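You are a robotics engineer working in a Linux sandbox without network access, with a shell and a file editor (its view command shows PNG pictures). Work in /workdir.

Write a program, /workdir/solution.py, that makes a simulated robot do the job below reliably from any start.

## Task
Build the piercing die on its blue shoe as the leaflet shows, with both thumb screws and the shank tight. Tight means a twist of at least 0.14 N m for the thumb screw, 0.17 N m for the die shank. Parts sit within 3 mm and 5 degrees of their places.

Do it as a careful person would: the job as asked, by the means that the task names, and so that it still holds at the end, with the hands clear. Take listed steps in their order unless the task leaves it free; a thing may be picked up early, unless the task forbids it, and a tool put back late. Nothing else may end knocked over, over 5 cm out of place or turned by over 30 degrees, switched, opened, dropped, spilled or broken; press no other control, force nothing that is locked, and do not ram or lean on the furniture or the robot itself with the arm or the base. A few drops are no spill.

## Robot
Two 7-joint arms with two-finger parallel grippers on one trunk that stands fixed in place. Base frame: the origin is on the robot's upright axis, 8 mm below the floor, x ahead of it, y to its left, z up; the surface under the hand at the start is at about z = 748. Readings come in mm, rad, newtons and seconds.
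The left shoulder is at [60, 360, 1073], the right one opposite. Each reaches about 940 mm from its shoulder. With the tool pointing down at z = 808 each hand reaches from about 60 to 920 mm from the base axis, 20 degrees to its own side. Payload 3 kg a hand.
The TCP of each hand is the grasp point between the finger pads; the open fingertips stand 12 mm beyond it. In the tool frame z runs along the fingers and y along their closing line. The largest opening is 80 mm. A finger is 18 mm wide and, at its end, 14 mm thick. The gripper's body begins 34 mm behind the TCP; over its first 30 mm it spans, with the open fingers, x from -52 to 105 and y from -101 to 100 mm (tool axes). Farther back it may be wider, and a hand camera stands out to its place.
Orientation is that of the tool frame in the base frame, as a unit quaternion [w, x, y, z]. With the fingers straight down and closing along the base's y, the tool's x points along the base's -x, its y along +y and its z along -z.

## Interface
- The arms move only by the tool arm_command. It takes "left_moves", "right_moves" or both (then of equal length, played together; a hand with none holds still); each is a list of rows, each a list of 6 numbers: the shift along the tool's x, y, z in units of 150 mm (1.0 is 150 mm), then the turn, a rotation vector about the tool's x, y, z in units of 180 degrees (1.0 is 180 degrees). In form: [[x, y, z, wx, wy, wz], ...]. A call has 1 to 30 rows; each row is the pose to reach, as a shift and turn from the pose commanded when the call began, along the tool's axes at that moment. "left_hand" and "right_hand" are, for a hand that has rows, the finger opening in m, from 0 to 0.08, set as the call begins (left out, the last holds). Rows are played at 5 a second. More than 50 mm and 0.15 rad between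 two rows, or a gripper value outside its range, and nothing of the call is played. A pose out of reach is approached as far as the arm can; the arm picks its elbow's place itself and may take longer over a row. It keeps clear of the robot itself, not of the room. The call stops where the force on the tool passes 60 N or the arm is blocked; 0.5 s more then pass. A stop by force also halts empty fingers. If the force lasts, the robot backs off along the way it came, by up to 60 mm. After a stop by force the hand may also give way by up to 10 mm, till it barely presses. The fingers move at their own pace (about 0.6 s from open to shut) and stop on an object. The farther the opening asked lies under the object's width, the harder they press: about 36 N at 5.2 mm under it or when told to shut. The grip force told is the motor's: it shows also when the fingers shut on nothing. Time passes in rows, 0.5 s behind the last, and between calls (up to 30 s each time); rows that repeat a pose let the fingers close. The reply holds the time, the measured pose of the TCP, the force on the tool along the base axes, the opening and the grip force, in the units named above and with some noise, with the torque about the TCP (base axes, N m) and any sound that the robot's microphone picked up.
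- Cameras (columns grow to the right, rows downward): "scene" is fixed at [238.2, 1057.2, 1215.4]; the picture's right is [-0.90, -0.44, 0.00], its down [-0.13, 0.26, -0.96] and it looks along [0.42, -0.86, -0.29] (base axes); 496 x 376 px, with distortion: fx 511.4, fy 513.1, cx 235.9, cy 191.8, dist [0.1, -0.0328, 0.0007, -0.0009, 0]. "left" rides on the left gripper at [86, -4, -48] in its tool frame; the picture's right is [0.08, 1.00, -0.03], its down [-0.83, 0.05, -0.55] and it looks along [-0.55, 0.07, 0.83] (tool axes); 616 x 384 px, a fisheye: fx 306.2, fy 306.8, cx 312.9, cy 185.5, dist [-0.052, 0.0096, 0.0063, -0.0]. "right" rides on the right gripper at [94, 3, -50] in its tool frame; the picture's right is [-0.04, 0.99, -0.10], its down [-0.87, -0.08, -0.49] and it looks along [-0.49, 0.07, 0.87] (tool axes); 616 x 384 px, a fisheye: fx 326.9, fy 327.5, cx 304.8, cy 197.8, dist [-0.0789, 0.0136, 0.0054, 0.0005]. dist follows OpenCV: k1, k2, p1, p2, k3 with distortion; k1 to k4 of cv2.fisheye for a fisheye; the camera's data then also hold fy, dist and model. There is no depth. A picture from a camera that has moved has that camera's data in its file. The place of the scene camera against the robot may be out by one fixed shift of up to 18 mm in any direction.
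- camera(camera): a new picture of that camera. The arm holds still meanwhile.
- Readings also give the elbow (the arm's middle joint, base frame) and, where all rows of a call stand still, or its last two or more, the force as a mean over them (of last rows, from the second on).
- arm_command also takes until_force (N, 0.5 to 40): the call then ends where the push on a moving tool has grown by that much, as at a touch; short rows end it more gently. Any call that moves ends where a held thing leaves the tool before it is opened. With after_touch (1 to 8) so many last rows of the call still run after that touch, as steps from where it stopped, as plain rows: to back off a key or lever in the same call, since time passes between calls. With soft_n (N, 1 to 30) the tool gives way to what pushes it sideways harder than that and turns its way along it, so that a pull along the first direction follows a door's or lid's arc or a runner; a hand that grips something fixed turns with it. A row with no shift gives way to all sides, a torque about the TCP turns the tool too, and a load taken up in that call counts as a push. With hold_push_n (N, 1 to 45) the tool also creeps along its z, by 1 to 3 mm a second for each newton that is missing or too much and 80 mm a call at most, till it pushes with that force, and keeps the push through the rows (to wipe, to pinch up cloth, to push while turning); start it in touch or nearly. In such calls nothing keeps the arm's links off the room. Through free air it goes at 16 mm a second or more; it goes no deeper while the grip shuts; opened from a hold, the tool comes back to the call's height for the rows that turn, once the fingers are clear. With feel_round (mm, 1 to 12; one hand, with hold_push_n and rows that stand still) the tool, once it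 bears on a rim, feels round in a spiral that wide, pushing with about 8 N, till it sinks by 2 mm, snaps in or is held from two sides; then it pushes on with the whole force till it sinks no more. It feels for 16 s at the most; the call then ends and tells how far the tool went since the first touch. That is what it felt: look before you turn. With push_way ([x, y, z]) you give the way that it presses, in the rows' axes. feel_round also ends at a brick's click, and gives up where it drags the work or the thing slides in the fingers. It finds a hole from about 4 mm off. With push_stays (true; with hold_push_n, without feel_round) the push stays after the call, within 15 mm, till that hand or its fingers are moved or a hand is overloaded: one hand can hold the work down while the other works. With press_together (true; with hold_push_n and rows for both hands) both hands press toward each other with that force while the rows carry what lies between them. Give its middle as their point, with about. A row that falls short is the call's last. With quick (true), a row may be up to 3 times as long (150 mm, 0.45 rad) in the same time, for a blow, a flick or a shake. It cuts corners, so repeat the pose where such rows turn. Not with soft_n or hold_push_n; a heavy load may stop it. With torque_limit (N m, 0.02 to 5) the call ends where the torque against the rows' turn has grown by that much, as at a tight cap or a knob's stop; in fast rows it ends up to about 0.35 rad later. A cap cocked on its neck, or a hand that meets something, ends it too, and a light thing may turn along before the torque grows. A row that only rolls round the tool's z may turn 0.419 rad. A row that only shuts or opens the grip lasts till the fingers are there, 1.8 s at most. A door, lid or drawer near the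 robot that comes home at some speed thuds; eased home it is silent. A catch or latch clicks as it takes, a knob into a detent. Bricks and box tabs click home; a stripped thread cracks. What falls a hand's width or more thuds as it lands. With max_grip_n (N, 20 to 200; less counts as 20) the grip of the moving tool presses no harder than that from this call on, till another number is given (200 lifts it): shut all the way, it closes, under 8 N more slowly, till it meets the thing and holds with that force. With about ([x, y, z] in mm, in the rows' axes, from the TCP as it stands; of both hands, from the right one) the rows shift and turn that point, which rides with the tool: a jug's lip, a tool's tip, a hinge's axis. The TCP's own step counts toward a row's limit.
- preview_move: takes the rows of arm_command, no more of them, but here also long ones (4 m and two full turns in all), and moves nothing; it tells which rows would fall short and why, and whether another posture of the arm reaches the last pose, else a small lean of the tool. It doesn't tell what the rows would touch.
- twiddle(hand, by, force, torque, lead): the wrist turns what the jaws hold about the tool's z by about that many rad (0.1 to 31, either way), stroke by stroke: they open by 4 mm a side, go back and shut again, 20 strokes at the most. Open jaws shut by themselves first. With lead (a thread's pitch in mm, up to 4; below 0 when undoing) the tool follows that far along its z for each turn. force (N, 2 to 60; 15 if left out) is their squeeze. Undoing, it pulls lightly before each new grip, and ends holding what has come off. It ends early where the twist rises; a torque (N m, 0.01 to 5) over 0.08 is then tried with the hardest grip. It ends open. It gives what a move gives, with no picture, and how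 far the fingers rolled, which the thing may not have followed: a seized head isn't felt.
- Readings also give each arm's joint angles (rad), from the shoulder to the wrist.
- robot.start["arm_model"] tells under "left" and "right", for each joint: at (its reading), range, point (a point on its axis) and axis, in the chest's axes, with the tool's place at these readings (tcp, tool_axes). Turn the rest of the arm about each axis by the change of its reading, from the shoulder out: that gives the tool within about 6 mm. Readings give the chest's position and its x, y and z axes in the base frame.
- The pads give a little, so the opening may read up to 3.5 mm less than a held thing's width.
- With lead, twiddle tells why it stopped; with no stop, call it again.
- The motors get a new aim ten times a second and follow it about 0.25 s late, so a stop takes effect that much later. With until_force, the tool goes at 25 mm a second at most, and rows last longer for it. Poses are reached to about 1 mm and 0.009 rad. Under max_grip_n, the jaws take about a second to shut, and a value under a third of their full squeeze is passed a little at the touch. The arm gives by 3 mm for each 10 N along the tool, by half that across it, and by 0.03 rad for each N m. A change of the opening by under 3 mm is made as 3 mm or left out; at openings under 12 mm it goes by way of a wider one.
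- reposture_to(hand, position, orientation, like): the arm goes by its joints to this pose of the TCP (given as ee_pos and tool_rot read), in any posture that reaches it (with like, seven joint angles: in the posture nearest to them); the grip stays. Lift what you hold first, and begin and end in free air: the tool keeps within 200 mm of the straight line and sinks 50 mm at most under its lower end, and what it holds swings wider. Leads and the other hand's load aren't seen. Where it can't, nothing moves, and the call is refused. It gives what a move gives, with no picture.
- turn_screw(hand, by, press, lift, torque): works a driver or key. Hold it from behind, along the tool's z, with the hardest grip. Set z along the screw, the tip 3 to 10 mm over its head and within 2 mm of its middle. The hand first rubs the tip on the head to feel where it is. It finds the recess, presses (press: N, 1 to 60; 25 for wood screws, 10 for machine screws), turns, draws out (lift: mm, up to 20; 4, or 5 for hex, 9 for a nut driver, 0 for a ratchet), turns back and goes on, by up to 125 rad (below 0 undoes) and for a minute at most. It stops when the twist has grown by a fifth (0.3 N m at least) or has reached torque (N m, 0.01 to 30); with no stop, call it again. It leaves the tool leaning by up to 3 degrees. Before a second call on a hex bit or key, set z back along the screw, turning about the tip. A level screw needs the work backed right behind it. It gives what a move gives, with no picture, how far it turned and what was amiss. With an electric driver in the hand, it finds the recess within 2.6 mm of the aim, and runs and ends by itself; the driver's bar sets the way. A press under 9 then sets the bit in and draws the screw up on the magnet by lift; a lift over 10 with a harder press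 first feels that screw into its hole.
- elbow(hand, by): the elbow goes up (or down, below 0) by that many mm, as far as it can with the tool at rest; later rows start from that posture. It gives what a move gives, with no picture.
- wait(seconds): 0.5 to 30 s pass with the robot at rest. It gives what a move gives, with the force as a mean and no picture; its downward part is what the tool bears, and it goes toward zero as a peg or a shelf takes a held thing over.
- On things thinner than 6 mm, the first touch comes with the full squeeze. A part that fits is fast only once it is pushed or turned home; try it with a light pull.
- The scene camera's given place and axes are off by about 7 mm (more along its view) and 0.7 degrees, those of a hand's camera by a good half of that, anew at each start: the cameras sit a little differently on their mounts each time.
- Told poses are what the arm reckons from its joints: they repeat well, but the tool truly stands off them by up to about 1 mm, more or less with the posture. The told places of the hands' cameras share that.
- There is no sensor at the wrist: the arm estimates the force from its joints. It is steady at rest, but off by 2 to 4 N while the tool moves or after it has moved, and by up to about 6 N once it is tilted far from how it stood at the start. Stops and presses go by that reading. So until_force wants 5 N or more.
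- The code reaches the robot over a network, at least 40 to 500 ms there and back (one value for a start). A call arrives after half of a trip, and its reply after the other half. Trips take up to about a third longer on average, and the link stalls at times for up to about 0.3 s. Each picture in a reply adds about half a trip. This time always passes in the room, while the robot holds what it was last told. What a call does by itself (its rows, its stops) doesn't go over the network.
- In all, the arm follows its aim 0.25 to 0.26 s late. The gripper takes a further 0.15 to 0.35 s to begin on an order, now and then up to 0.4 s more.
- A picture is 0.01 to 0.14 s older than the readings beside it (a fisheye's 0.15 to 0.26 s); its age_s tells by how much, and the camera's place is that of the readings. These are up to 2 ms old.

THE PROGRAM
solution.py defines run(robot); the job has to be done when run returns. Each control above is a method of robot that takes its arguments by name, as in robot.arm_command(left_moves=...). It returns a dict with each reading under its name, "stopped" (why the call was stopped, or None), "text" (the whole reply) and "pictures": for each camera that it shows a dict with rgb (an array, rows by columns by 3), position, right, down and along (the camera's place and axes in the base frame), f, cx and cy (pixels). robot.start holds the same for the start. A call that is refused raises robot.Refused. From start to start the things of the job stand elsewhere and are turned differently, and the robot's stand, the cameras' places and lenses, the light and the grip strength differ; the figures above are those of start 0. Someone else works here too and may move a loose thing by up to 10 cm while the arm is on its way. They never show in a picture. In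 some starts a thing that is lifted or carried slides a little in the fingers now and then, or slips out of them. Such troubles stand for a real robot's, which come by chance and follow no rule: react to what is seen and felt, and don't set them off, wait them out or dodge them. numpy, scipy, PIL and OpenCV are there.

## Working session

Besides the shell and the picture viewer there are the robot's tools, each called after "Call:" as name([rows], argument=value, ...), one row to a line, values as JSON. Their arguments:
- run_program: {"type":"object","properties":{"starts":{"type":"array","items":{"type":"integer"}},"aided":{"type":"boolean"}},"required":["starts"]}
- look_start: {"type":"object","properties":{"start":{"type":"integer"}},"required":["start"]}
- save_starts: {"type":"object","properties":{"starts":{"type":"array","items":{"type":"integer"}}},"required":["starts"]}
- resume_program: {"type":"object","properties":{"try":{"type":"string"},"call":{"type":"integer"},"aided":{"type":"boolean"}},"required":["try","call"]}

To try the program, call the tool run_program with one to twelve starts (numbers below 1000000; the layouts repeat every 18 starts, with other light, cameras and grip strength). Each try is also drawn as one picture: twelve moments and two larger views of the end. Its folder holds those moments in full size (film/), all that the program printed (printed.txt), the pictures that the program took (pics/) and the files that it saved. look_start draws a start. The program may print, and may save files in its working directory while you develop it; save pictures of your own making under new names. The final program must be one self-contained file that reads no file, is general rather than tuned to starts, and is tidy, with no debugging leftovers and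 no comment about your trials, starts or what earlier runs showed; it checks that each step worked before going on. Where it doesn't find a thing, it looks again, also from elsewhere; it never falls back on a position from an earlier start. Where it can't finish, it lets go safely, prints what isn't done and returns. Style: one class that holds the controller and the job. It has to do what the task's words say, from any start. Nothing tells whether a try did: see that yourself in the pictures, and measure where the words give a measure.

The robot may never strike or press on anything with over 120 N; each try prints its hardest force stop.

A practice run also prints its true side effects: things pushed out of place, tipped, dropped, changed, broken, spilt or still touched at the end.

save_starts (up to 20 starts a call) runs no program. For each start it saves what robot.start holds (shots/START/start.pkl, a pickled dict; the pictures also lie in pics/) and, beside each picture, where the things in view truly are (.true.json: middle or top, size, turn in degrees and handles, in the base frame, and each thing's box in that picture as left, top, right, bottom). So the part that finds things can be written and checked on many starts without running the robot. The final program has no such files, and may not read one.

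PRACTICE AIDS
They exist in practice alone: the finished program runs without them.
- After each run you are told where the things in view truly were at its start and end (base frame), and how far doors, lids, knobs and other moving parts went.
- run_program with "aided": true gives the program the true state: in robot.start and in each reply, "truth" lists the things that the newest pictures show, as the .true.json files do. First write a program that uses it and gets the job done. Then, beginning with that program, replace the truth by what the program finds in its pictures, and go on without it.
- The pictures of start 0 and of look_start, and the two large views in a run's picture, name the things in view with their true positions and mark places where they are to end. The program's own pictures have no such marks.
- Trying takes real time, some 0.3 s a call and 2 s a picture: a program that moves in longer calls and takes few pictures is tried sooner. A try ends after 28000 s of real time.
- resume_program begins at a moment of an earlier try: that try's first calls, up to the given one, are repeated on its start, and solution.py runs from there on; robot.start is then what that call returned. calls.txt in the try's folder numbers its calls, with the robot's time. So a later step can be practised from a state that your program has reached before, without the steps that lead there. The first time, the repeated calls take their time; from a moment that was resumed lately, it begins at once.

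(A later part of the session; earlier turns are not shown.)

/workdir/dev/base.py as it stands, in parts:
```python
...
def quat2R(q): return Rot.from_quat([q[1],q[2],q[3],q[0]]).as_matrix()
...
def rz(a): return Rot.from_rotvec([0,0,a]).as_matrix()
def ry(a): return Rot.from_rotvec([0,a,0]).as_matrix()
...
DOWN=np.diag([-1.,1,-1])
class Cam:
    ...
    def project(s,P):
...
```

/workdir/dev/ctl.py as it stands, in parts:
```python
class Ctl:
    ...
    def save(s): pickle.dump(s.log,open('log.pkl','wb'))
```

View /workdir/tmp/a.png

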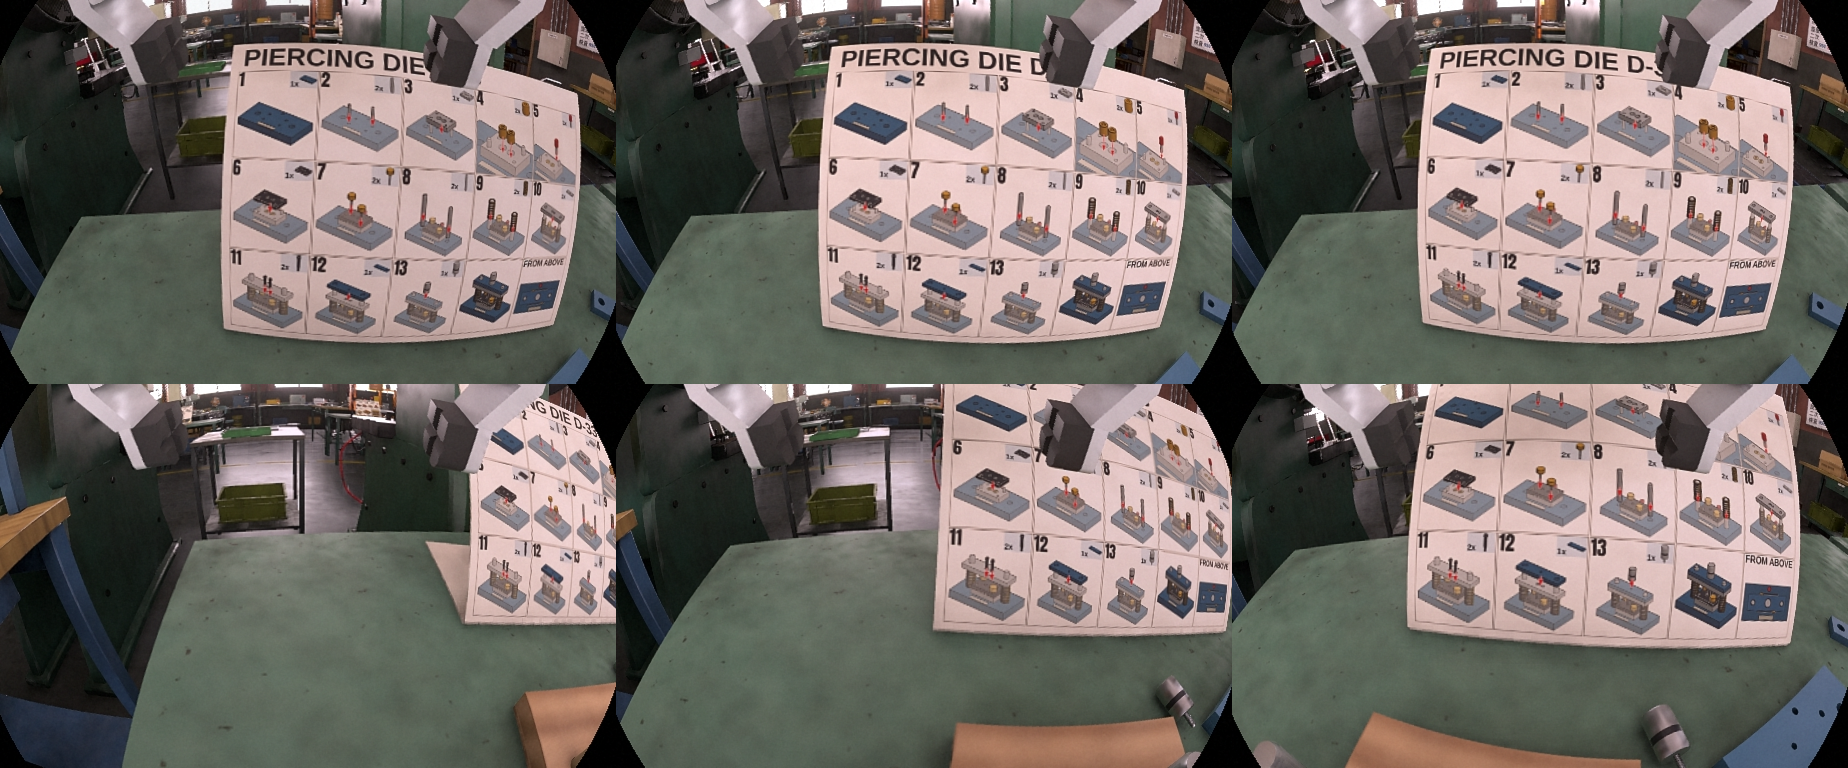

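View /workdir/tmp/b.png

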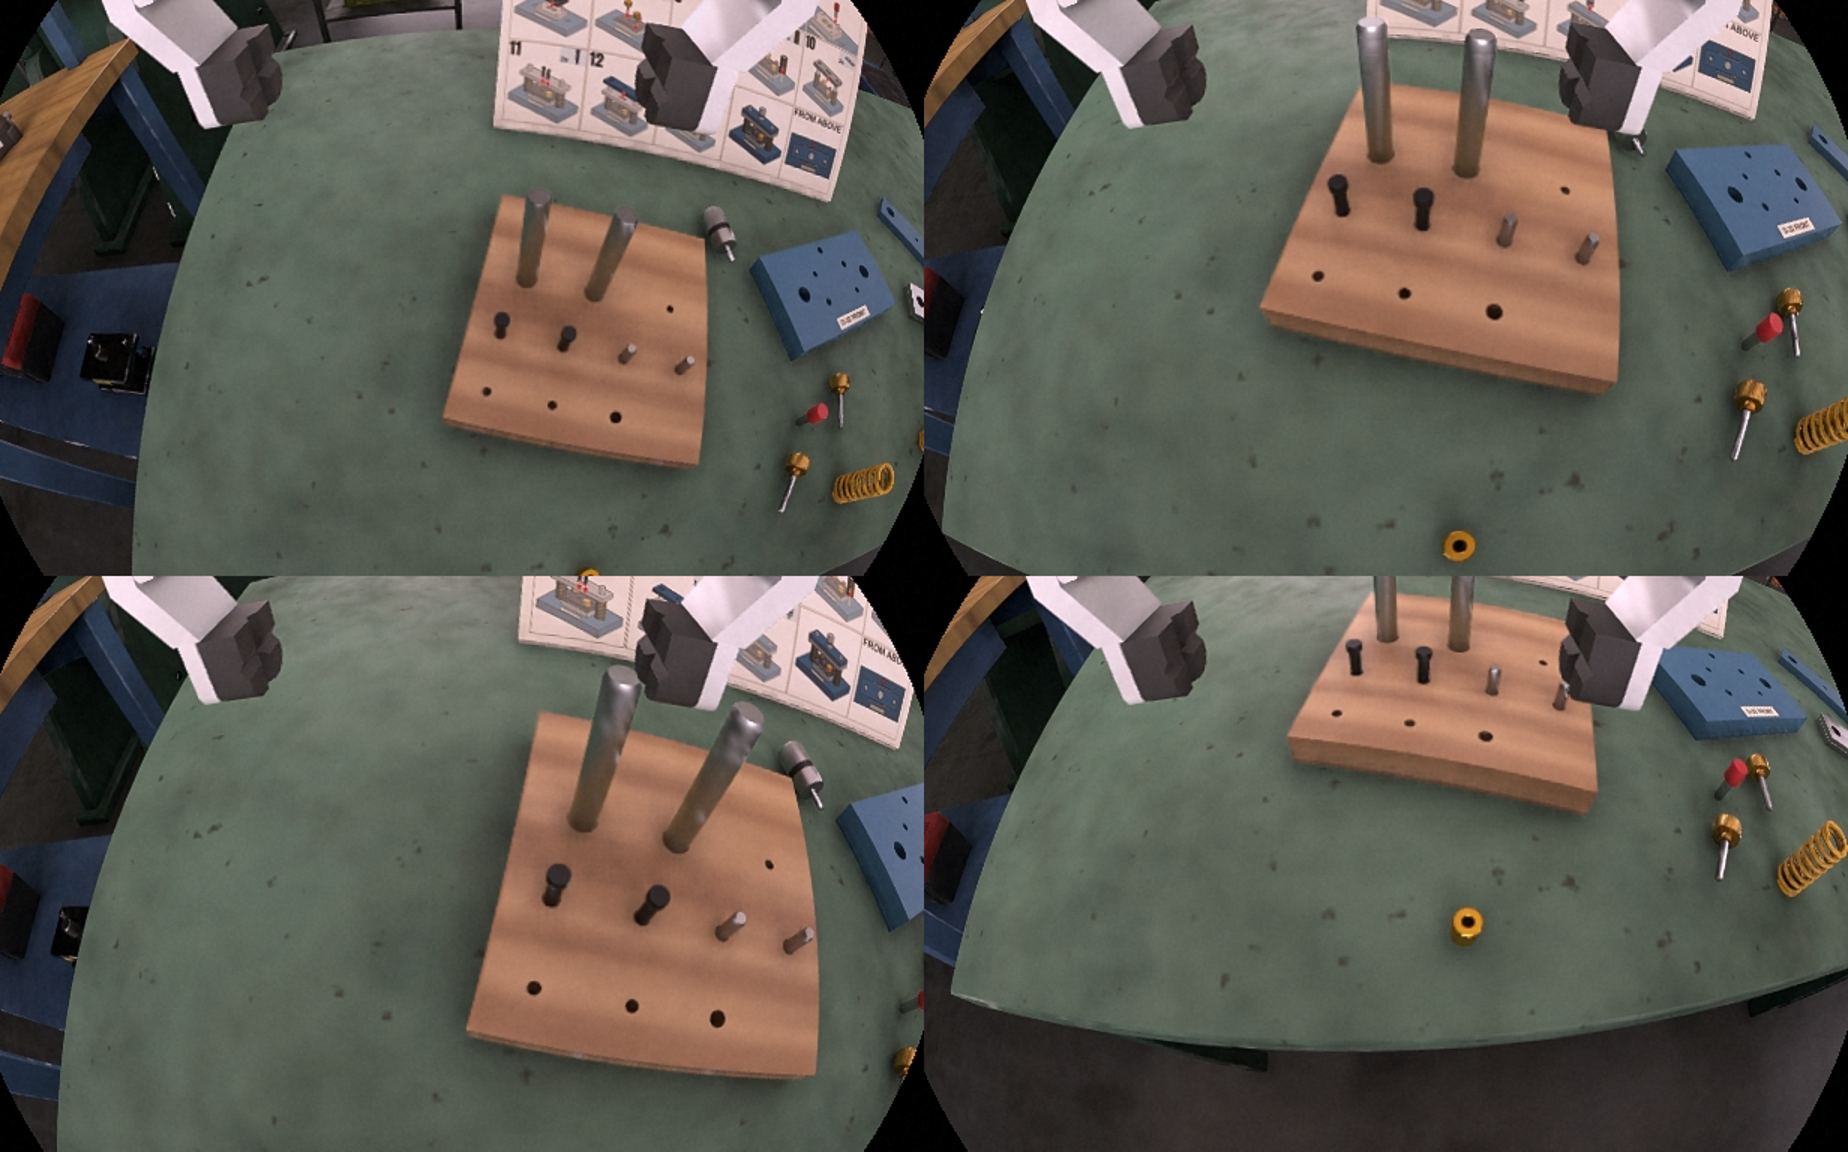

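```bash
cd /workdir; python3 -c "
from PIL import Image
import glob,numpy as np
im=Image.open('runs/003_start0/pics/011_left.png').rotate(180)
im.crop((180,40,560,350)).resize((1900,1550),Image.LANCZOS).save('tmp/a.png')
im=Image.open('runs/003_start0/pics/033_left.png').rotate(180)
a=np.array(im.crop((50,0,230,100)).resize((900,500),Image.LANCZOS));b=np.array(im.crop((400,0,580,100)).resize((900,500),Image.LANCZOS))
Image.fromarray((255*(np.hstack([a,b])/255.)**0.55).astype('uint8')).save('tmp/b.png')
"
```

```text
(no output)
```

View /workdir/tmp/a.png

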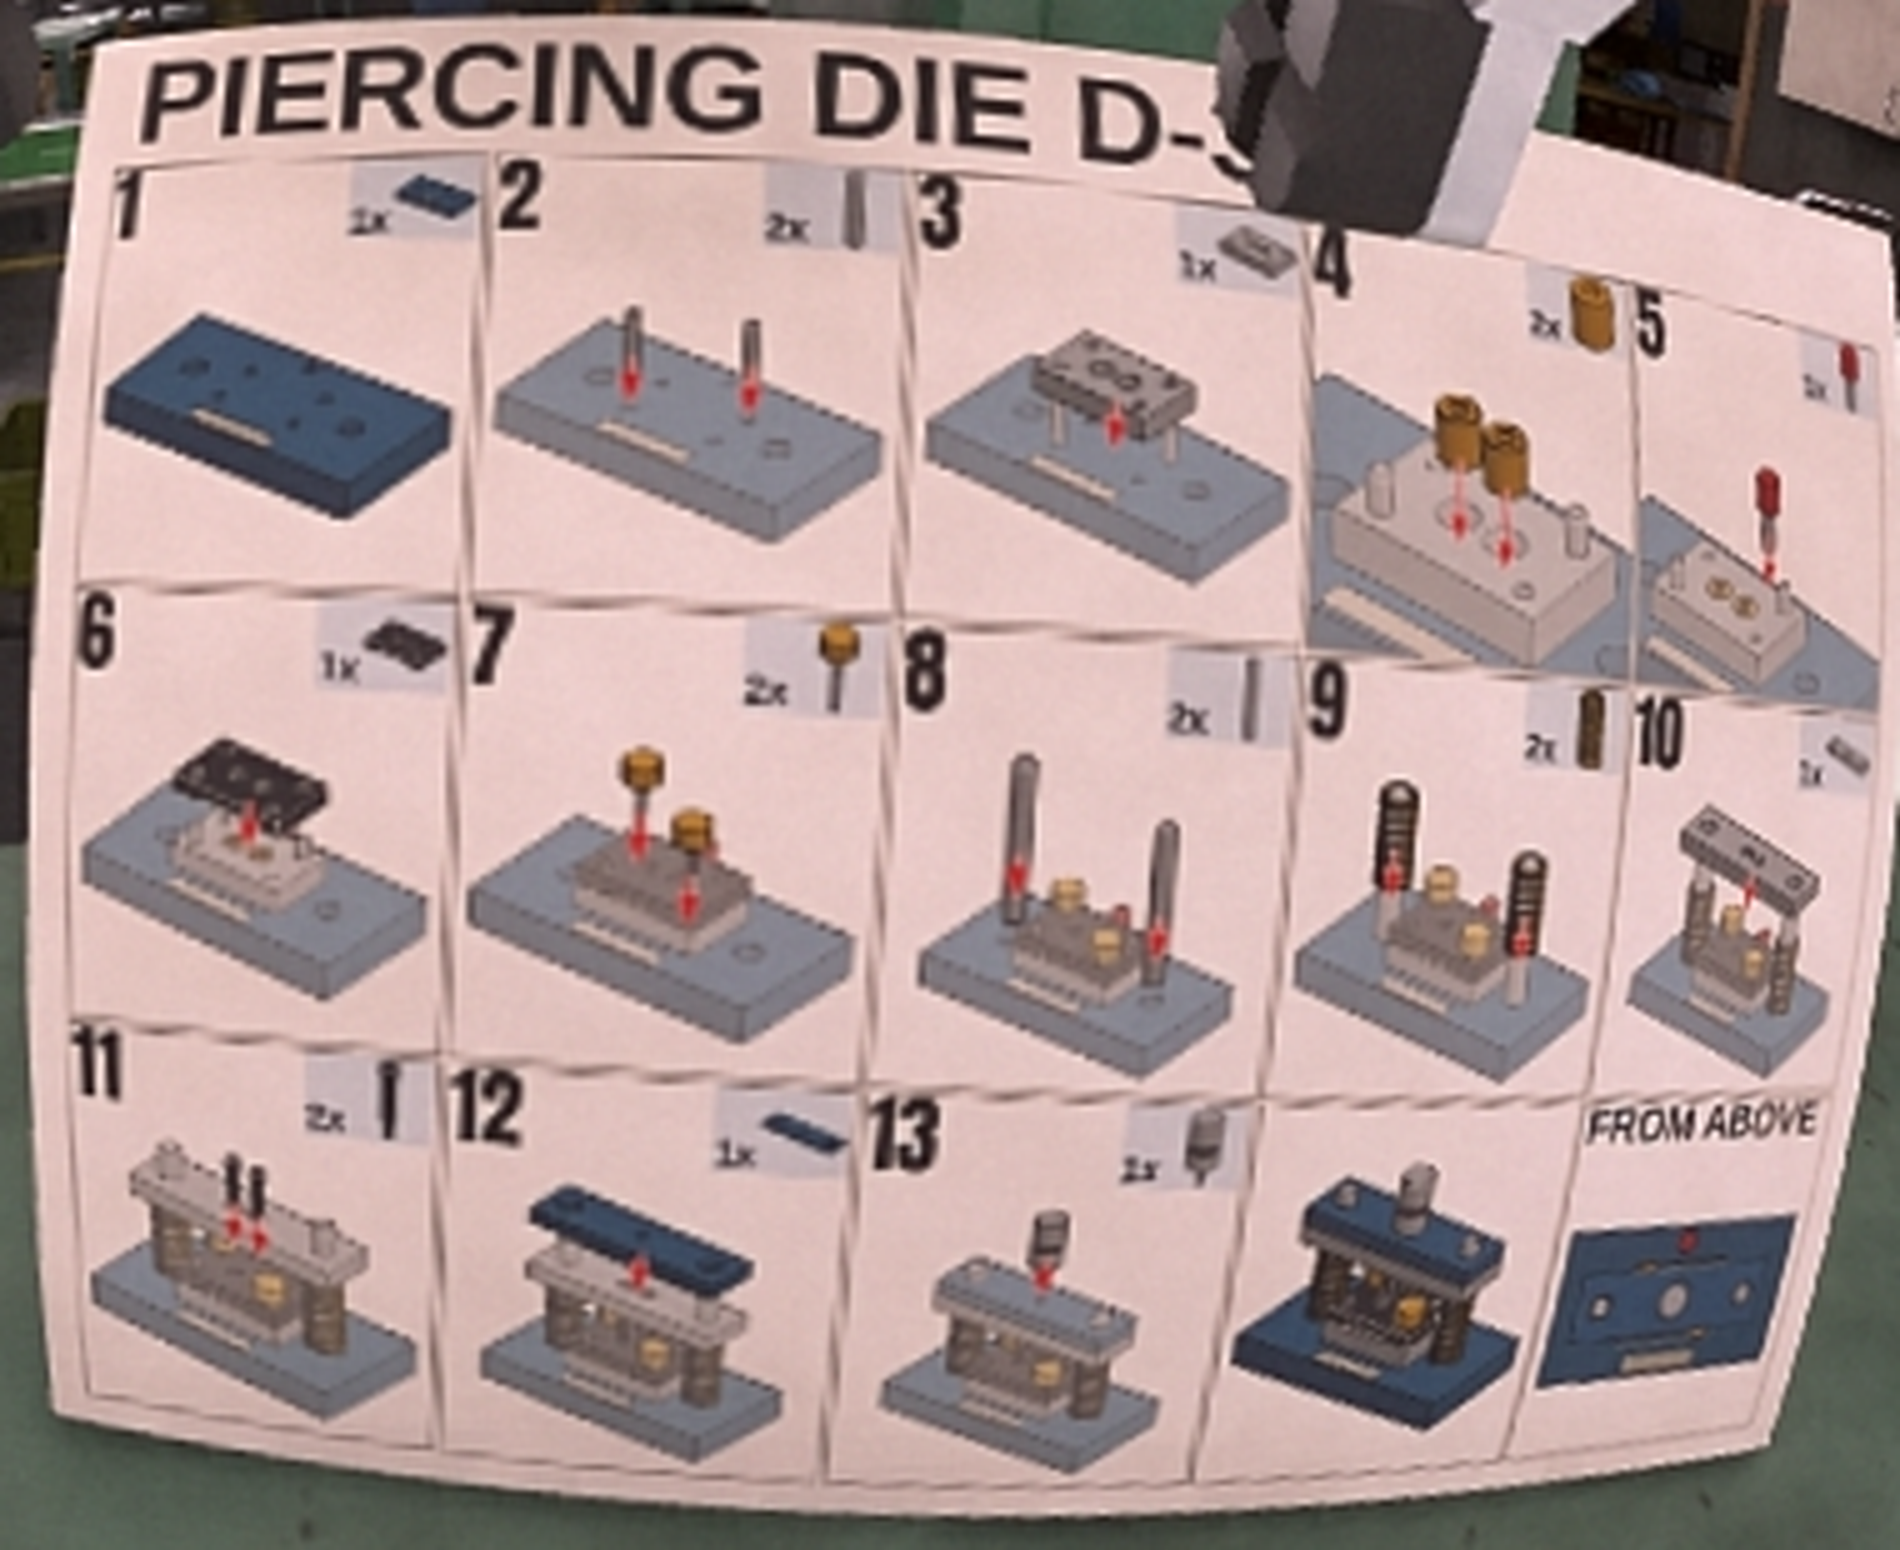

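View /workdir/tmp/b.png

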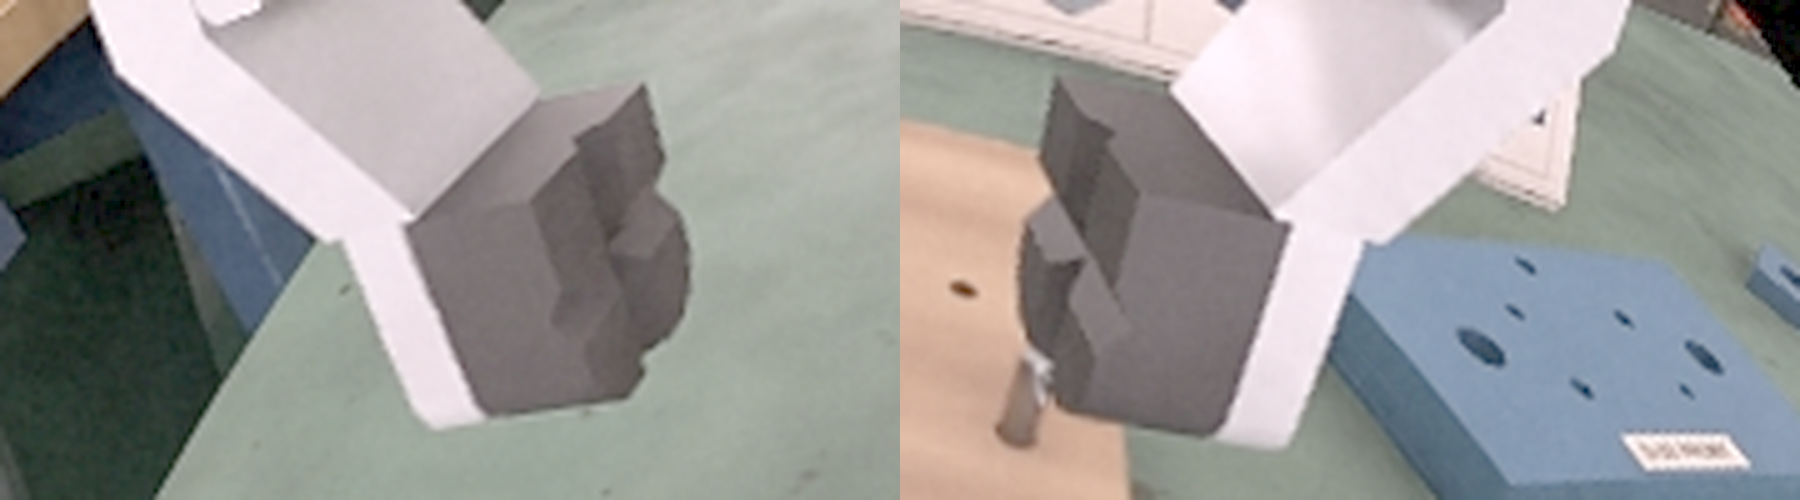

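```bash
cd /workdir; cat > dev/ctl.py <<'E'

class Ctl:
    def __init__(s,robot):
        s.r=robot; s.last=robot.start
        s.log=[('start',None,robot.start)]
    def pose(s,h): return np.array(s.last[h+'_ee_pos'],float),quat2R(s.last[h+'_tool_rot'])
    def moves(s,goals,step=45.,astep=0.14,grip=None,hold=0,**kw):
        while True:
            dw={}
            for h,(p,R) in goals.items():
                p0,R0=s.pose(h)
                dw[h]=(R0.T@(np.array(p,float)-p0) if p is not None else np.zeros(3),Rot.from_matrix(R0.T@R).as_rotvec() if R is not None else np.zeros(3))
            n=max(1,int(np.ceil(max(max(np.linalg.norm(d)/step,np.linalg.norm(w)/astep) for d,w in dw.values()))))
            m=min(n,30-hold); a={}
            for h,(d,w) in dw.items():
                rows=[list(np.r_[d/150,w/np.pi]*(i+1)/n) for i in range(m)]
                a[h+'_moves']=rows+[rows[-1]]*hold
                if grip is not None: a[h+'_hand']=grip/1000
            s.last=s.r.arm_command(**a,**kw)
            s.notes()
            if s.last['stopped'] or m==n: return s.last
    def notes(s):
        for l in s.last['text'].split('\n'):
            k=l.split(':')[0]
            if k not in s.r.start and 'joints allow' not in k: print('   >',l)
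    def move(s,h,p=None,R=None,**kw): return s.moves({h:(p,R)},**kw)
    def state(s,h,tag=''):
        l=s.last; R=s.pose(h)[1]
        print(tag,'t',l['time'],l[h+'_ee_pos'],'z',np.round(R[:,2],3),'F',l[h+'_contact_force'],'M',l[h+'_moment'],'gap',l[h+'_finger_gap'],l[h+'_gripper_force'])
    def shot(s,h,tag=''):
        r=s.r.camera(camera=h); s.last=r
        s.log.append((tag,h,r)); return Cam(r['pictures'][h])
    def save(s): pickle.dump(s.log,open('log.pkl','wb'))
E
cat dev/base.py dev/ctl.py > solution.py; cat >> solution.py <<'E'

def run(robot):
    c=Ctl(robot); t0=time.time()
    R=ry(np.radians(12))@DOWN
    for yl,yr in ((380,-100),(130,-370)):
        c.moves({'left':([620,yl,1010],R),'right':([620,yr,1010],R)},hold=1)
        c.shot('left');c.shot('right')
    c.save(); print('real',time.time()-t0)
E
```

```text
(no output)
```

Call:
run_program(starts=[0,1,2])

```text
start 0: the program crashed; ended at 3 s after 3 calls; force stops 0; side effects: none; picture: runs/004_start0/film.png
truly, at the start (base frame, mm): dowel pin middle [738.0, 199.0, 772.0], turned -171.0 degrees; guide post middle [806.0, 316.0, 809.0], turned 147.0 degrees; dowel pin middle [746.0, 244.0, 772.0], turned -152.0 degrees; guide post middle [798.0, 264.0, 809.0], turned -67.0 degrees; die plate middle [765.0, -383.0, 756.0], turned 19.0 degrees; die button middle [591.0, 262.0, 756.0], turned 75.0 degrees; die button middle [659.0, -210.0, 756.0], turned 114.0 degrees; stripper plate middle [680.0, -314.0, 753.0], turned -49.0 degrees; lift spring middle [662.0, -137.0, 779.0], turned 36.0 degrees; lift spring middle [633.0, 19.0, 779.0], turned 92.0 degrees; punch plate middle [807.0, -238.0, 755.0], turned -106.0 degrees; headed punch middle [753.0, 289.0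, 774.0], turned -10.0 degrees; headed punch middle [760.0, 333.0, 774.0], turned -140.0 degrees; top plate middle [920.0, -243.0, 754.0], turned -133.0 degrees; stop pin middle [698.0, 68.0, 766.0], turned -39.0 degrees; thumb screw middle [645.0, 90.0, 758.0], turned 150.0 degrees
truly, at the end (base frame, mm): dowel pin middle [738.0, 199.0, 772.0], turned -171.0 degrees; guide post middle [806.0, 316.0, 809.0], turned 147.0 degrees; dowel pin middle [746.0, 244.0, 772.0], turned -152.0 degrees; guide post middle [798.0, 264.0, 809.0], turned -67.0 degrees; die plate middle [765.0, -383.0, 756.0], turned 19.0 degrees; die button middle [591.0, 262.0, 756.0], turned 75.0 degrees; die button middle [659.0, -210.0, 756.0], turned 114.0 degrees; stripper plate middle [680.0, -314.0, 753.0], turned -49.0 degrees; lift spring middle [662.0, -137.0, 779.0], turned 36.0 degrees; lift spring middle [633.0, 19.0, 779.0], turned 92.0 degrees; punch plate middle [807.0, -238.0, 755.0], turned -106.0 degrees; headed punch middle [753.0, 289.0, 774.0], turned -10.0 degrees; headed punch middle [760.0, 333.0, 774.0], turned -140.0 degrees; top plate middle [920.0, -243.0, 754.0], turned -133.0 degrees; stop pin middle [698.0, 68.0, 766.0], turned -39.0 degrees; thumb screw middle [645.0, 90.0, 758.0], turned 150.0 degrees
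Traceback (most recent call last):
  File "solution.py", line 71, in run
    c.moves({'left':([620,yl,1010],R),'right':([620,yr,1010],R)},hold=1)
    ~~~~~~~^^^^^^^^^^^^^^^^^^^^^^^^^^^^^^^^^^^^^^^^^^^^^^^^^^^^^^^^^^^^^
  File "solution.py", line 43, in moves
    p0,R0=s.pose(h)
          ~~~~~~^^^
  File "solution.py", line 38, in pose
    def pose(s,h): return np.array(s.last[h+'_ee_pos'],float),quat2R(s.last[h+'_tool_rot'])
                                   ~~~~~~^^^^^^^^^^^^^
KeyError: 'left_ee_pos'

start 1: the program crashed; ended at 3 s after 3 calls; force stops 0; side effects: none; picture: runs/004_start1/film.png
truly, at the start (base frame, mm): dowel pin middle [693.0, 12.0, 753.0], turned 164.0 degrees; guide post middle [747.0, 32.0, 789.0], turned 11.0 degrees; dowel pin middle [681.0, -30.0, 753.0], turned -98.0 degrees; guide post middle [733.0, -17.0, 789.0], turned 0.0 degrees; die plate middle [850.0, -179.0, 738.0], turned 147.0 degrees; die button middle [628.0, 136.0, 738.0], turned 67.0 degrees; die button middle [634.0, -167.0, 738.0], turned -4.0 degrees; stripper plate middle [586.0, -283.0, 735.0], turned 47.0 degrees; lift spring middle [671.0, -387.0, 760.0], turned -88.0 degrees; lift spring middle [822.0, -297.0, 760.0], turned -89.0 degrees; punch plate middle [791.0, -408.0, 737.0], turned 61.0 degrees; headed punch middle [705.0, 54.0, 755.0], turned -94.0 degrees; headed punch middle [668.0, -72.0, 755.0], turned 7.0 degrees; top plate middle [586.0, -547.0, 736.0], turned -127.0 degrees; stop pin middle [602.0, 120.0, 748.0], turned 174.0 degrees; thumb screw middle [501.0, -271.0, 740.0], turned 48.0 degrees
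truly, at the end (base frame, mm): dowel pin middle [693.0, 12.0, 753.0], turned 164.0 degrees; guide post middle [747.0, 32.0, 789.0], turned 11.0 degrees; dowel pin middle [681.0, -30.0, 753.0], turned -98.0 degrees; guide post middle [733.0, -17.0, 789.0], turned 0.0 degrees; die plate middle [850.0, -179.0, 738.0], turned 147.0 degrees; die button middle [628.0, 136.0, 738.0], turned 67.0 degrees; die button middle [634.0, -167.0, 738.0], turned -4.0 degrees; stripper plate middle [586.0, -283.0, 735.0], turned 47.0 degrees; lift spring middle [671.0, -387.0, 760.0], turned -88.0 degrees; lift spring middle [822.0, -297.0, 760.0], turned -89.0 degrees; punch plate middle [791.0, -408.0, 737.0], turned 61.0 degrees; headed punch middle [705.0, 54.0, 755.0], turned -94.0 degrees; headed punch middle [668.0, -72.0, 755.0], turned 7.0 degrees; top plate middle [586.0, -547.0, 736.0], turned -127.0 degrees; stop pin middle [602.0, 120.0, 748.0], turned 174.0 degrees; thumb screw middle [501.0, -271.0, 740.0], turned 48.0 degrees
Traceback (most recent call last):
  File "solution.py", line 71, in run
    c.moves({'left':([620,yl,1010],R),'right':([620,yr,1010],R)},hold=1)
    ~~~~~~~^^^^^^^^^^^^^^^^^^^^^^^^^^^^^^^^^^^^^^^^^^^^^^^^^^^^^^^^^^^^^
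  File "solution.py", line 43, in moves
    p0,R0=s.pose(h)
          ~~~~~~^^^
  File "solution.py", line 38, in pose
    def pose(s,h): return np.array(s.last[h+'_ee_pos'],float),quat2R(s.last[h+'_tool_rot'])
                                   ~~~~~~^^^^^^^^^^^^^
KeyError: 'left_ee_pos'

start 2: the program crashed; ended at 3 s after 3 calls; force stops 0; side effects: none; picture: runs/004_start2/film.png
truly, at the start (base frame, mm): dowel pin middle [637.0, 388.0, 765.0], turned -166.0 degrees; guide post middle [685.0, 384.0, 802.0], turned 88.0 degrees; dowel pin middle [643.0, 344.0, 765.0], turned -133.0 degrees; guide post middle [692.0, 333.0, 802.0], turned 129.0 degrees; die plate middle [635.0, 105.0, 750.0], turned -150.0 degrees; die button middle [566.0, 37.0, 750.0], turned -37.0 degrees; die button middle [844.0, 113.0, 750.0], turned -160.0 degrees; stripper plate middle [631.0, -174.0, 748.0], turned 27.0 degrees; lift spring middle [775.0, -229.0, 772.0], turned 148.0 degrees; lift spring middle [730.0, -302.0, 772.0], turned -172.0 degrees; punch plate middle [847.0, -113.0, 749.0], turned 109.0 degrees; headed punch middle [648.0, 300.0, 768.0], turned -102.0 degrees; headed punch middle [654.0, 256.0, 768.0], turned 123.0 degrees; top plate middle [735.0, -119.0, 748.0], turned 117.0 degrees; stop pin middle [847.0, 255.0, 760.0], turned -57.0 degrees; thumb screw middle [609.0, 173.0, 753.0], turned -167.0 degrees
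truly, at the end (base frame, mm): dowel pin middle [637.0, 388.0, 765.0], turned -166.0 degrees; guide post middle [685.0, 384.0, 802.0], turned 88.0 degrees; dowel pin middle [643.0, 344.0, 765.0], turned -133.0 degrees; guide post middle [692.0, 333.0, 802.0], turned 129.0 degrees; die plate middle [635.0, 105.0, 750.0], turned -150.0 degrees; die button middle [566.0, 37.0, 750.0], turned -37.0 degrees; die button middle [844.0, 113.0, 750.0], turned -160.0 degrees; stripper plate middle [631.0, -174.0, 748.0], turned 27.0 degrees; lift spring middle [775.0, -229.0, 772.0], turned 148.0 degrees; lift spring middle [730.0, -302.0, 772.0], turned -172.0 degrees; punch plate middle [847.0, -113.0, 749.0], turned 109.0 degrees; headed punch middle [648.0, 300.0, 768.0], turned -102.0 degrees; headed punch middle [654.0, 256.0, 768.0], turned 123.0 degrees; top plate middle [735.0, -119.0, 748.0], turned 117.0 degrees; stop pin middle [847.0, 255.0, 760.0], turned -57.0 degrees; thumb screw middle [609.0, 173.0, 753.0], turned -167.0 degrees
Traceback (most recent call last):
  File "solution.py", line 71, in run
    c.moves({'left':([620,yl,1010],R),'right':([620,yr,1010],R)},hold=1)
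    ~~~~~~~^^^^^^^^^^^^^^^^^^^^^^^^^^^^^^^^^^^^^^^^^^^^^^^^^^^^^^^^^^^^^
  File "solution.py", line 43, in moves
    p0,R0=s.pose(h)
          ~~~~~~^^^
  File "solution.py", line 38, in pose
    def pose(s,h): return np.array(s.last[h+'_ee_pos'],float),quat2R(s.last[h+'_tool_rot'])
                                   ~~~~~~^^^^^^^^^^^^^
KeyError: 'left_ee_pos'
```

```bash
cd /workdir; sed -i 's/r=s.r.camera(camera=h); s.last=r/r=s.r.camera(camera=h); r={**s.last,**r}/' dev/ctl.py; cat > tmp/shoe.py <<'E'
import sys,json; sys.path.insert(0,'dev')
from base import *
from PIL import Image
outs=[]
for s in range(18):
    d=pickle.load(open(f'shots/{s}/start.pkl','rb'))
    T=json.load(open(f'shots/{s}/pics/000_scene.true.json'))['things']
    z0=min(t['foot_top_z'][0] for t in T)
    best=None
    for cam in ['scene','left','right']:
        C=Cam(d['pictures'][cam])
        X,Y=np.meshgrid(np.arange(1100,400,-2.),np.arange(600,-650,-2.),indexing='ij')
        uv=C.project(np.stack([X,Y,X*0+z0+20],-1)).astype('float32')
        im=cv2.remap(C.rgb,uv[...,0],uv[...,1],cv2.INTER_LINEAR)
        if cam=='scene': outs.append(im)
        f=cv2.GaussianBlur(im.astype('float32'),(0,0),1)+1
        m=((f[...,2]/f[...,1]>1.18)&(f[...,2]/f[...,0]>1.4)&(f[...,2]>40)).astype('uint8')
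        cs=cv2.findContours(m,cv2.RETR_EXTERNAL,cv2.CHAIN_APPROX_NONE)[0]
        for c in cs:
            (u,v),(w,h),a=cv2.minAreaRect(c)
            if 80<max(w,h)<115 and 45<min(w,h)<75 and cv2.contourArea(c)>.8*w*h:
                x,y=1100-2*v,600-2*u
                if w<h: a-=90
                if best is None: print(s,cam,z0,round(x),round(y),round(2*max(w,h)),round(2*min(w,h)),round(-a),'dL',round(np.hypot(x-60,y-360)),'dR',round(np.hypot(x-60,y+360)))
                best=1
E
python3 tmp/shoe.py; python3 -c "
from PIL import Image
import glob,numpy as np
rows=[]
for s in range(3):
  f=sorted(glob.glob(f'runs/004_start{s}/pics/*.png'))[3:]
  rows.append(np.hstack([np.array(Image.open(x))[::-1,::-1] for x in f]))
Image.fromarray(np.vstack(rows)).save('tmp/a.png')
"
```

```text
0 left 748.0 828 -6 202 106 18 dL 851 dR 846
1 right 730.0 699 -245 170 106 2 dL 880 dR 649
2 left 742.0 752 80 181 105 10 dL 746 dR 820
3 left 750.0 789 -140 189 104 2 dL 884 dR 762
6 scene 745.0 797 129 186 106 0 dL 772 dR 884
7 right 733.0 813 -23 181 113 44 dL 845 dR 825
8 scene 741.0 806 125 192 116 -32 dL 782 dR 890
10 left 745.0 751 -142 176 103 -13 dL 854 dR 725
11 left 744.0 814 -6 177 114 -34 dL 838 dR 833
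12 scene 733.0 750 -177 214 110 -24 dL 874 dR 713
13 scene 747.0 773 -168 194 104 -10 dL 888 dR 739
15 scene 743.0 802 126 202 98 48 dL 778 dR 887
16 scene 745.0 791 100 198 111 11 dL 776 dR 864
17 scene 744.0 806 -56 198 96 11 dL 854 dR 805
```

View /workdir/tmp/a.png

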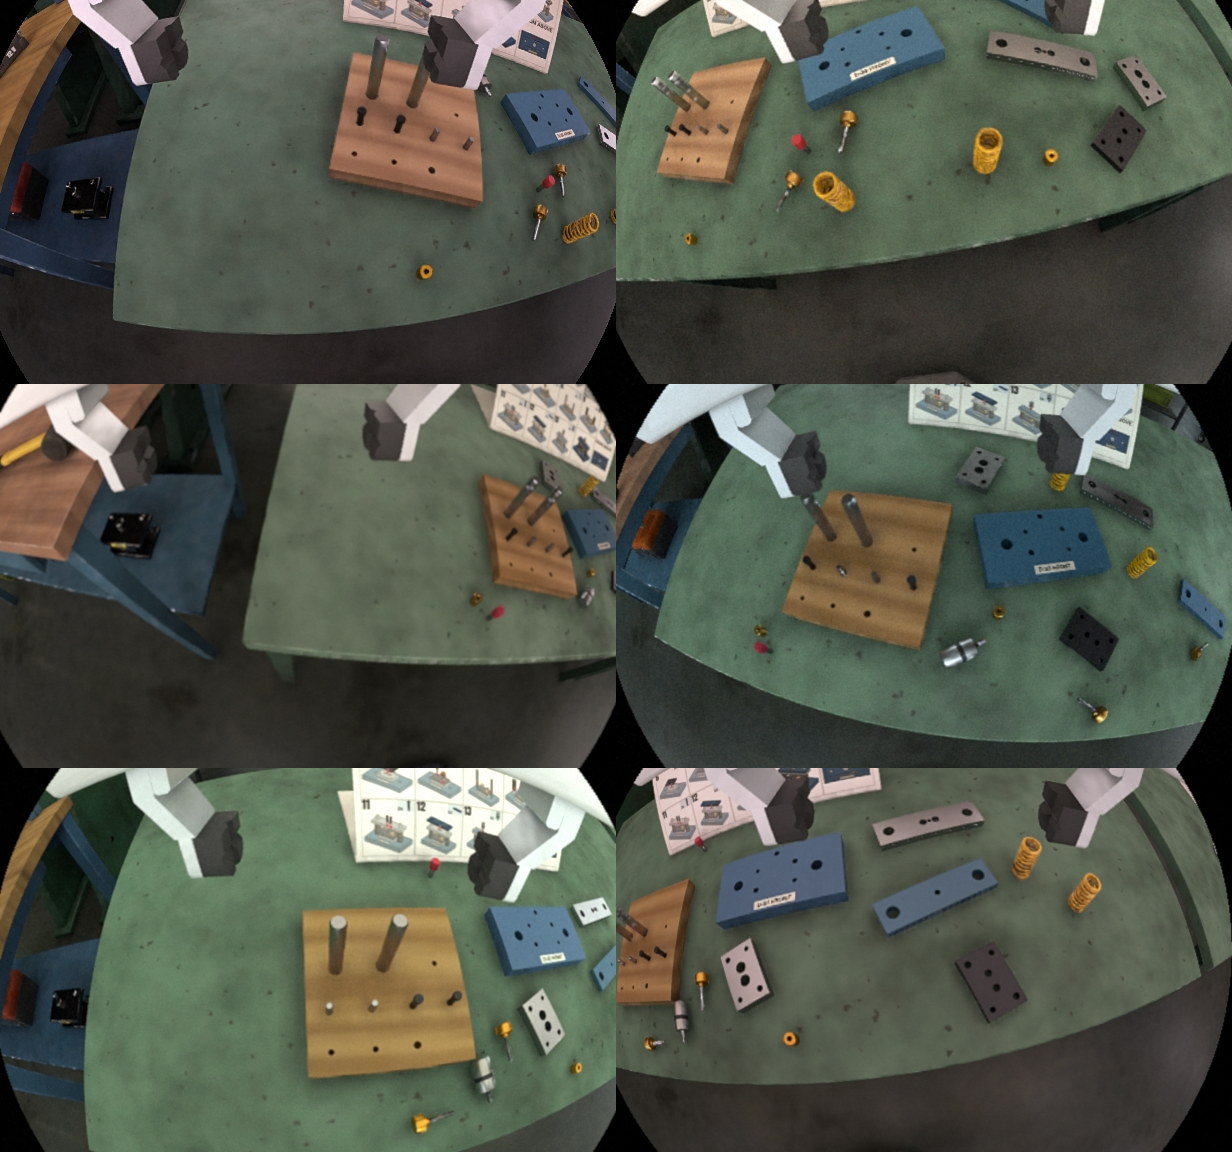

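```bash
cd /workdir; cat dev/base.py dev/ctl.py > solution.py; cat >> solution.py <<'E'

def view(c,h,P,yaw,tilt,dist,tag):
    R=rz(np.radians(yaw))@ry(np.radians(tilt))@DOWN
    a=np.array([-.5,0,.866])
    p=np.array(P)-R@(np.array([90,0,-48])+a*dist)
    c.move(h,p,R,hold=1); c.shot(h,tag)
def run(robot):
    c=Ctl(robot); t0=time.time(); h='left'
    c.move('right',[450,-400,1050],DOWN)
    S=[752,80,762]
    for yaw,tilt,dist in ((-20,0,230),(-20,20,210),(-80,20,220),(-130,30,220),(20,10,200),(70,25,210),(-20,10,160)):
        view(c,h,S,yaw,tilt,dist,'shoe')
    print('real',time.time()-t0)
    for P,tag in (([635,105,750],'die'),([566,37,750],'button'),([609,173,750],'screw'),([555,200,750],'shank')):
        view(c,h,P,-25,15,135,tag)
        view(c,h,P,40,0,115,tag)
    c.move(h,[520,120,800],DOWN,grip=0,hold=3); c.state(h,'closed'); c.shot(h,'closed'); c.shot('scene')
    t0=time.time()
    c.move(h,[520,120,740],DOWN,step=2,until_force=6); c.state(h,'table'); print('real',time.time()-t0)
    c.last=robot.wait(seconds=1); c.state(h,'table')
    c.move(h,[520,120,900],DOWN)
    # dowel
    c.move(h,[637,388,920],DOWN,grip=24)
    c.shot(h,'block')
    R=rz(np.radians(8))@DOWN
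    c.move(h,[560,330,840],R);c.shot(h,'block')
    c.move(h,[600,330,930],R);c.shot(h,'block')
    c.move(h,[685,384,900],R,grip=30,hold=2);c.shot(h,'block')
    c.move(h,[685,384,848],R,hold=2); c.state(h,'post'); c.shot(h,'post')
    c.move(h,grip=0,hold=5); c.state(h,'post'); c.shot(h,'post')
    c.move(h,grip=30,hold=3); c.state(h,'post')
    c.move(h,[685,384,930],R)
    R=rz(np.radians(0))@ry(-np.radians(15))@DOWN
    c.move(h,[824,55,930],R,grip=0)
    c.move(h,[824,55,762],R,until_force=8); c.state(h,'behind'); c.shot('scene')
    c.move(h,[780,48,762],R,until_force=25,step=3); c.state(h,'push'); c.shot('scene')
    c.move(h,c.pose(h)[0]+[5,0,0],R)
    c.move(h,c.pose(h)[0]+[0,0,100],R,grip=80)
    view(c,h,S,-20,10,160,'after')
    c.save(); print('real',time.time()-t0)
E
```

```text
(no output)
```

Call:
run_program(starts=[2], aided=true)

```text
start 2: the program ran to its end; ended at 96 s after 60 calls; force stops 0; side effects: none; picture: runs/005_start2/film.png
truly, at the start (base frame, mm): dowel pin middle [637.0, 388.0, 765.0], turned -166.0 degrees; guide post middle [685.0, 384.0, 802.0], turned 88.0 degrees; dowel pin middle [643.0, 344.0, 765.0], turned -133.0 degrees; guide post middle [692.0, 333.0, 802.0], turned 129.0 degrees; die plate middle [635.0, 105.0, 750.0], turned -150.0 degrees; die button middle [566.0, 37.0, 750.0], turned -37.0 degrees; die button middle [844.0, 113.0, 750.0], turned -160.0 degrees; stripper plate middle [631.0, -174.0, 748.0], turned 27.0 degrees; lift spring middle [775.0, -229.0, 772.0], turned 148.0 degrees; lift spring middle [730.0, -302.0, 772.0], turned -172.0 degrees; punch plate middle [847.0, -113.0, 749.0], turned 109.0 degrees; headed punch middle [648.0, 300.0, 768.0], turned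 -102.0 degrees; headed punch middle [654.0, 256.0, 768.0], turned 123.0 degrees; top plate middle [735.0, -119.0, 748.0], turned 117.0 degrees; stop pin middle [847.0, 255.0, 760.0], turned -57.0 degrees; thumb screw middle [609.0, 173.0, 753.0], turned -167.0 degrees
truly, at the end (base frame, mm): dowel pin middle [637.0, 388.0, 765.0], turned -166.0 degrees; guide post middle [685.0, 384.0, 802.0], turned 87.0 degrees; dowel pin middle [643.0, 344.0, 765.0], turned -133.0 degrees; guide post middle [692.0, 333.0, 802.0], turned 129.0 degrees; die plate middle [635.0, 105.0, 750.0], turned -150.0 degrees; die button middle [566.0, 37.0, 750.0], turned -37.0 degrees; die button middle [844.0, 113.0, 750.0], turned -160.0 degrees; stripper plate middle [631.0, -174.0, 748.0], turned 27.0 degrees; lift spring middle [775.0, -229.0, 772.0], turned 148.0 degrees; lift spring middle [730.0, -302.0, 772.0], turned -172.0 degrees; punch plate middle [847.0, -113.0, 749.0], turned 109.0 degrees; headed punch middle [648.0, 300.0, 768.0], turned -102.0 degrees; headed punch middle [654.0, 256.0, 768.0], turned 123.0 degrees; top plate middle [735.0, -119.0, 748.0], turned 117.0 degrees; stop pin middle [847.0, 255.0, 760.0], turned -57.0 degrees; thumb screw middle [609.0, 173.0, 753.0], turned -167.0 degrees
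   > left hand out of reach, approached as far as the arm can: row 3 (row 3: the arm is stretched; short by 22.0 mm and 0.122 rad)
   > left hand out of reach, approached as far as the arm can: row 1 (row 1: the arm is stretched; short by 3.0 mm and 0.07 rad)
real 18.926212787628174
   > left_mean force: [1.38, 0.79, 0.67]
   > right_mean force: [0.42, 0.37, 2.08]
closed t 49.9 [519.6, 120.0, 800.3] z [ 0.002  0.004 -1.   ] F [1.2, 1.2, 0.8] M [-0.19, 0.12, -0.15] gap 0.0 30.2
   > stopped in row 25 (left hand): the force on the tool changed by as much as was asked; the commanded pose now lies on the row's line, as far along as the tool got
table t 56.2 [519.7, 120.0, 755.0] z [ 0.002  0.004 -1.   ] F [0.9, 0.6, 1.9] M [-0.22, 0.03, -0.02] gap 0.0 30.1
real 2.744723320007324
table t 58.0 [519.8, 120.0, 755.0] z [ 0.002  0.004 -1.   ] F [0.9, 0.4, 2.0] M [-0.19, 0.02, -0.02] gap 0.0 30.3
   > left_mean force: [0.95, 0.19, -0.18]
   > right_mean force: [-0.1, -1.03, 1.5]
   > left_mean force: [1.36, 0.12, -0.53]
   > right_mean force: [-0.21, -1.04, 1.61]
post t 68.9 [684.5, 384.2, 848.3] z [-0.002 -0.    -1.   ] F [1.3, 0.2, -0.6] M [-0.09, 0.02, 0.02] gap 30.1 0.0
   > left_mean force: [1.11, 0.1, -0.46]
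   > right_mean force: [-0.21, -0.98, 1.59]
post t 71.5 [684.4, 384.2, 848.5] z [-0.002 -0.    -1.   ] F [1.1, 0.1, -0.3] M [-0.09, -0.01, 0.02] gap 14.9 43.0
   > left_mean force: [1.12, 0.11, -0.58]
   > right_mean force: [-0.2, -0.96, 1.61]
post t 73.8 [684.4, 384.2, 848.5] z [-0.002 -0.    -1.   ] F [1.0, 0.1, -0.6] M [-0.08, -0.01, 0.02] gap 29.8 0.0
behind t 85.6 [825.1, 55.4, 765.1] z [ 0.266 -0.002 -0.964] F [3.7, -0.3, 4.3] M [-0.14, 0.02, -0.03] gap 0.0 33.1
push t 89.8 [782.6, 47.8, 762.8] z [ 0.26  -0.004 -0.966] F [9.3, 1.4, 3.0] M [0.01, 0.3, -0.27] gap 0.0 33.5
real 34.258620262145996
```

```bash
cd /workdir; cat runs/005_start2/printed.txt
```

```text
   > left hand out of reach, approached as far as the arm can: row 3 (row 3: the arm is stretched; short by 22.0 mm and 0.122 rad)
   > left hand out of reach, approached as far as the arm can: row 1 (row 1: the arm is stretched; short by 3.0 mm and 0.07 rad)
real 18.926212787628174
   > left_mean force: [1.38, 0.79, 0.67]
   > right_mean force: [0.42, 0.37, 2.08]
closed t 49.9 [519.6, 120.0, 800.3] z [ 0.002  0.004 -1.   ] F [1.2, 1.2, 0.8] M [-0.19, 0.12, -0.15] gap 0.0 30.2
   > stopped in row 25 (left hand): the force on the tool changed by as much as was asked; the commanded pose now lies on the row's line, as far along as the tool got
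table t 56.2 [519.7, 120.0, 755.0] z [ 0.002  0.004 -1.   ] F [0.9, 0.6, 1.9] M [-0.22, 0.03, -0.02] gap 0.0 30.1
real 2.744723320007324
table t 58.0 [519.8, 120.0, 755.0] z [ 0.002  0.004 -1.   ] F [0.9, 0.4, 2.0] M [-0.19, 0.02, -0.02] gap 0.0 30.3
   > left_mean force: [0.95, 0.19, -0.18]
   > right_mean force: [-0.1, -1.03, 1.5]
   > left_mean force: [1.36, 0.12, -0.53]
   > right_mean force: [-0.21, -1.04, 1.61]
post t 68.9 [684.5, 384.2, 848.3] z [-0.002 -0.    -1.   ] F [1.3, 0.2, -0.6] M [-0.09, 0.02, 0.02] gap 30.1 0.0
   > left_mean force: [1.11, 0.1, -0.46]
   > right_mean force: [-0.21, -0.98, 1.59]
post t 71.5 [684.4, 384.2, 848.5] z [-0.002 -0.    -1.   ] F [1.1, 0.1, -0.3] M [-0.09, -0.01, 0.02] gap 14.9 43.0
   > left_mean force: [1.12, 0.11, -0.58]
   > right_mean force: [-0.2, -0.96, 1.61]
post t 73.8 [684.4, 384.2, 848.5] z [-0.002 -0.    -1.   ] F [1.0, 0.1, -0.6] M [-0.08, -0.01, 0.02] gap 29.8 0.0
behind t 85.6 [825.1, 55.4, 765.1] z [ 0.266 -0.002 -0.964] F [3.7, -0.3, 4.3] M [-0.14, 0.02, -0.03] gap 0.0 33.1
push t 89.8 [782.6, 47.8, 762.8] z [ 0.26  -0.004 -0.966] F [9.3, 1.4, 3.0] M [0.01, 0.3, -0.27] gap 0.0 33.5
real 34.258620262145996
```

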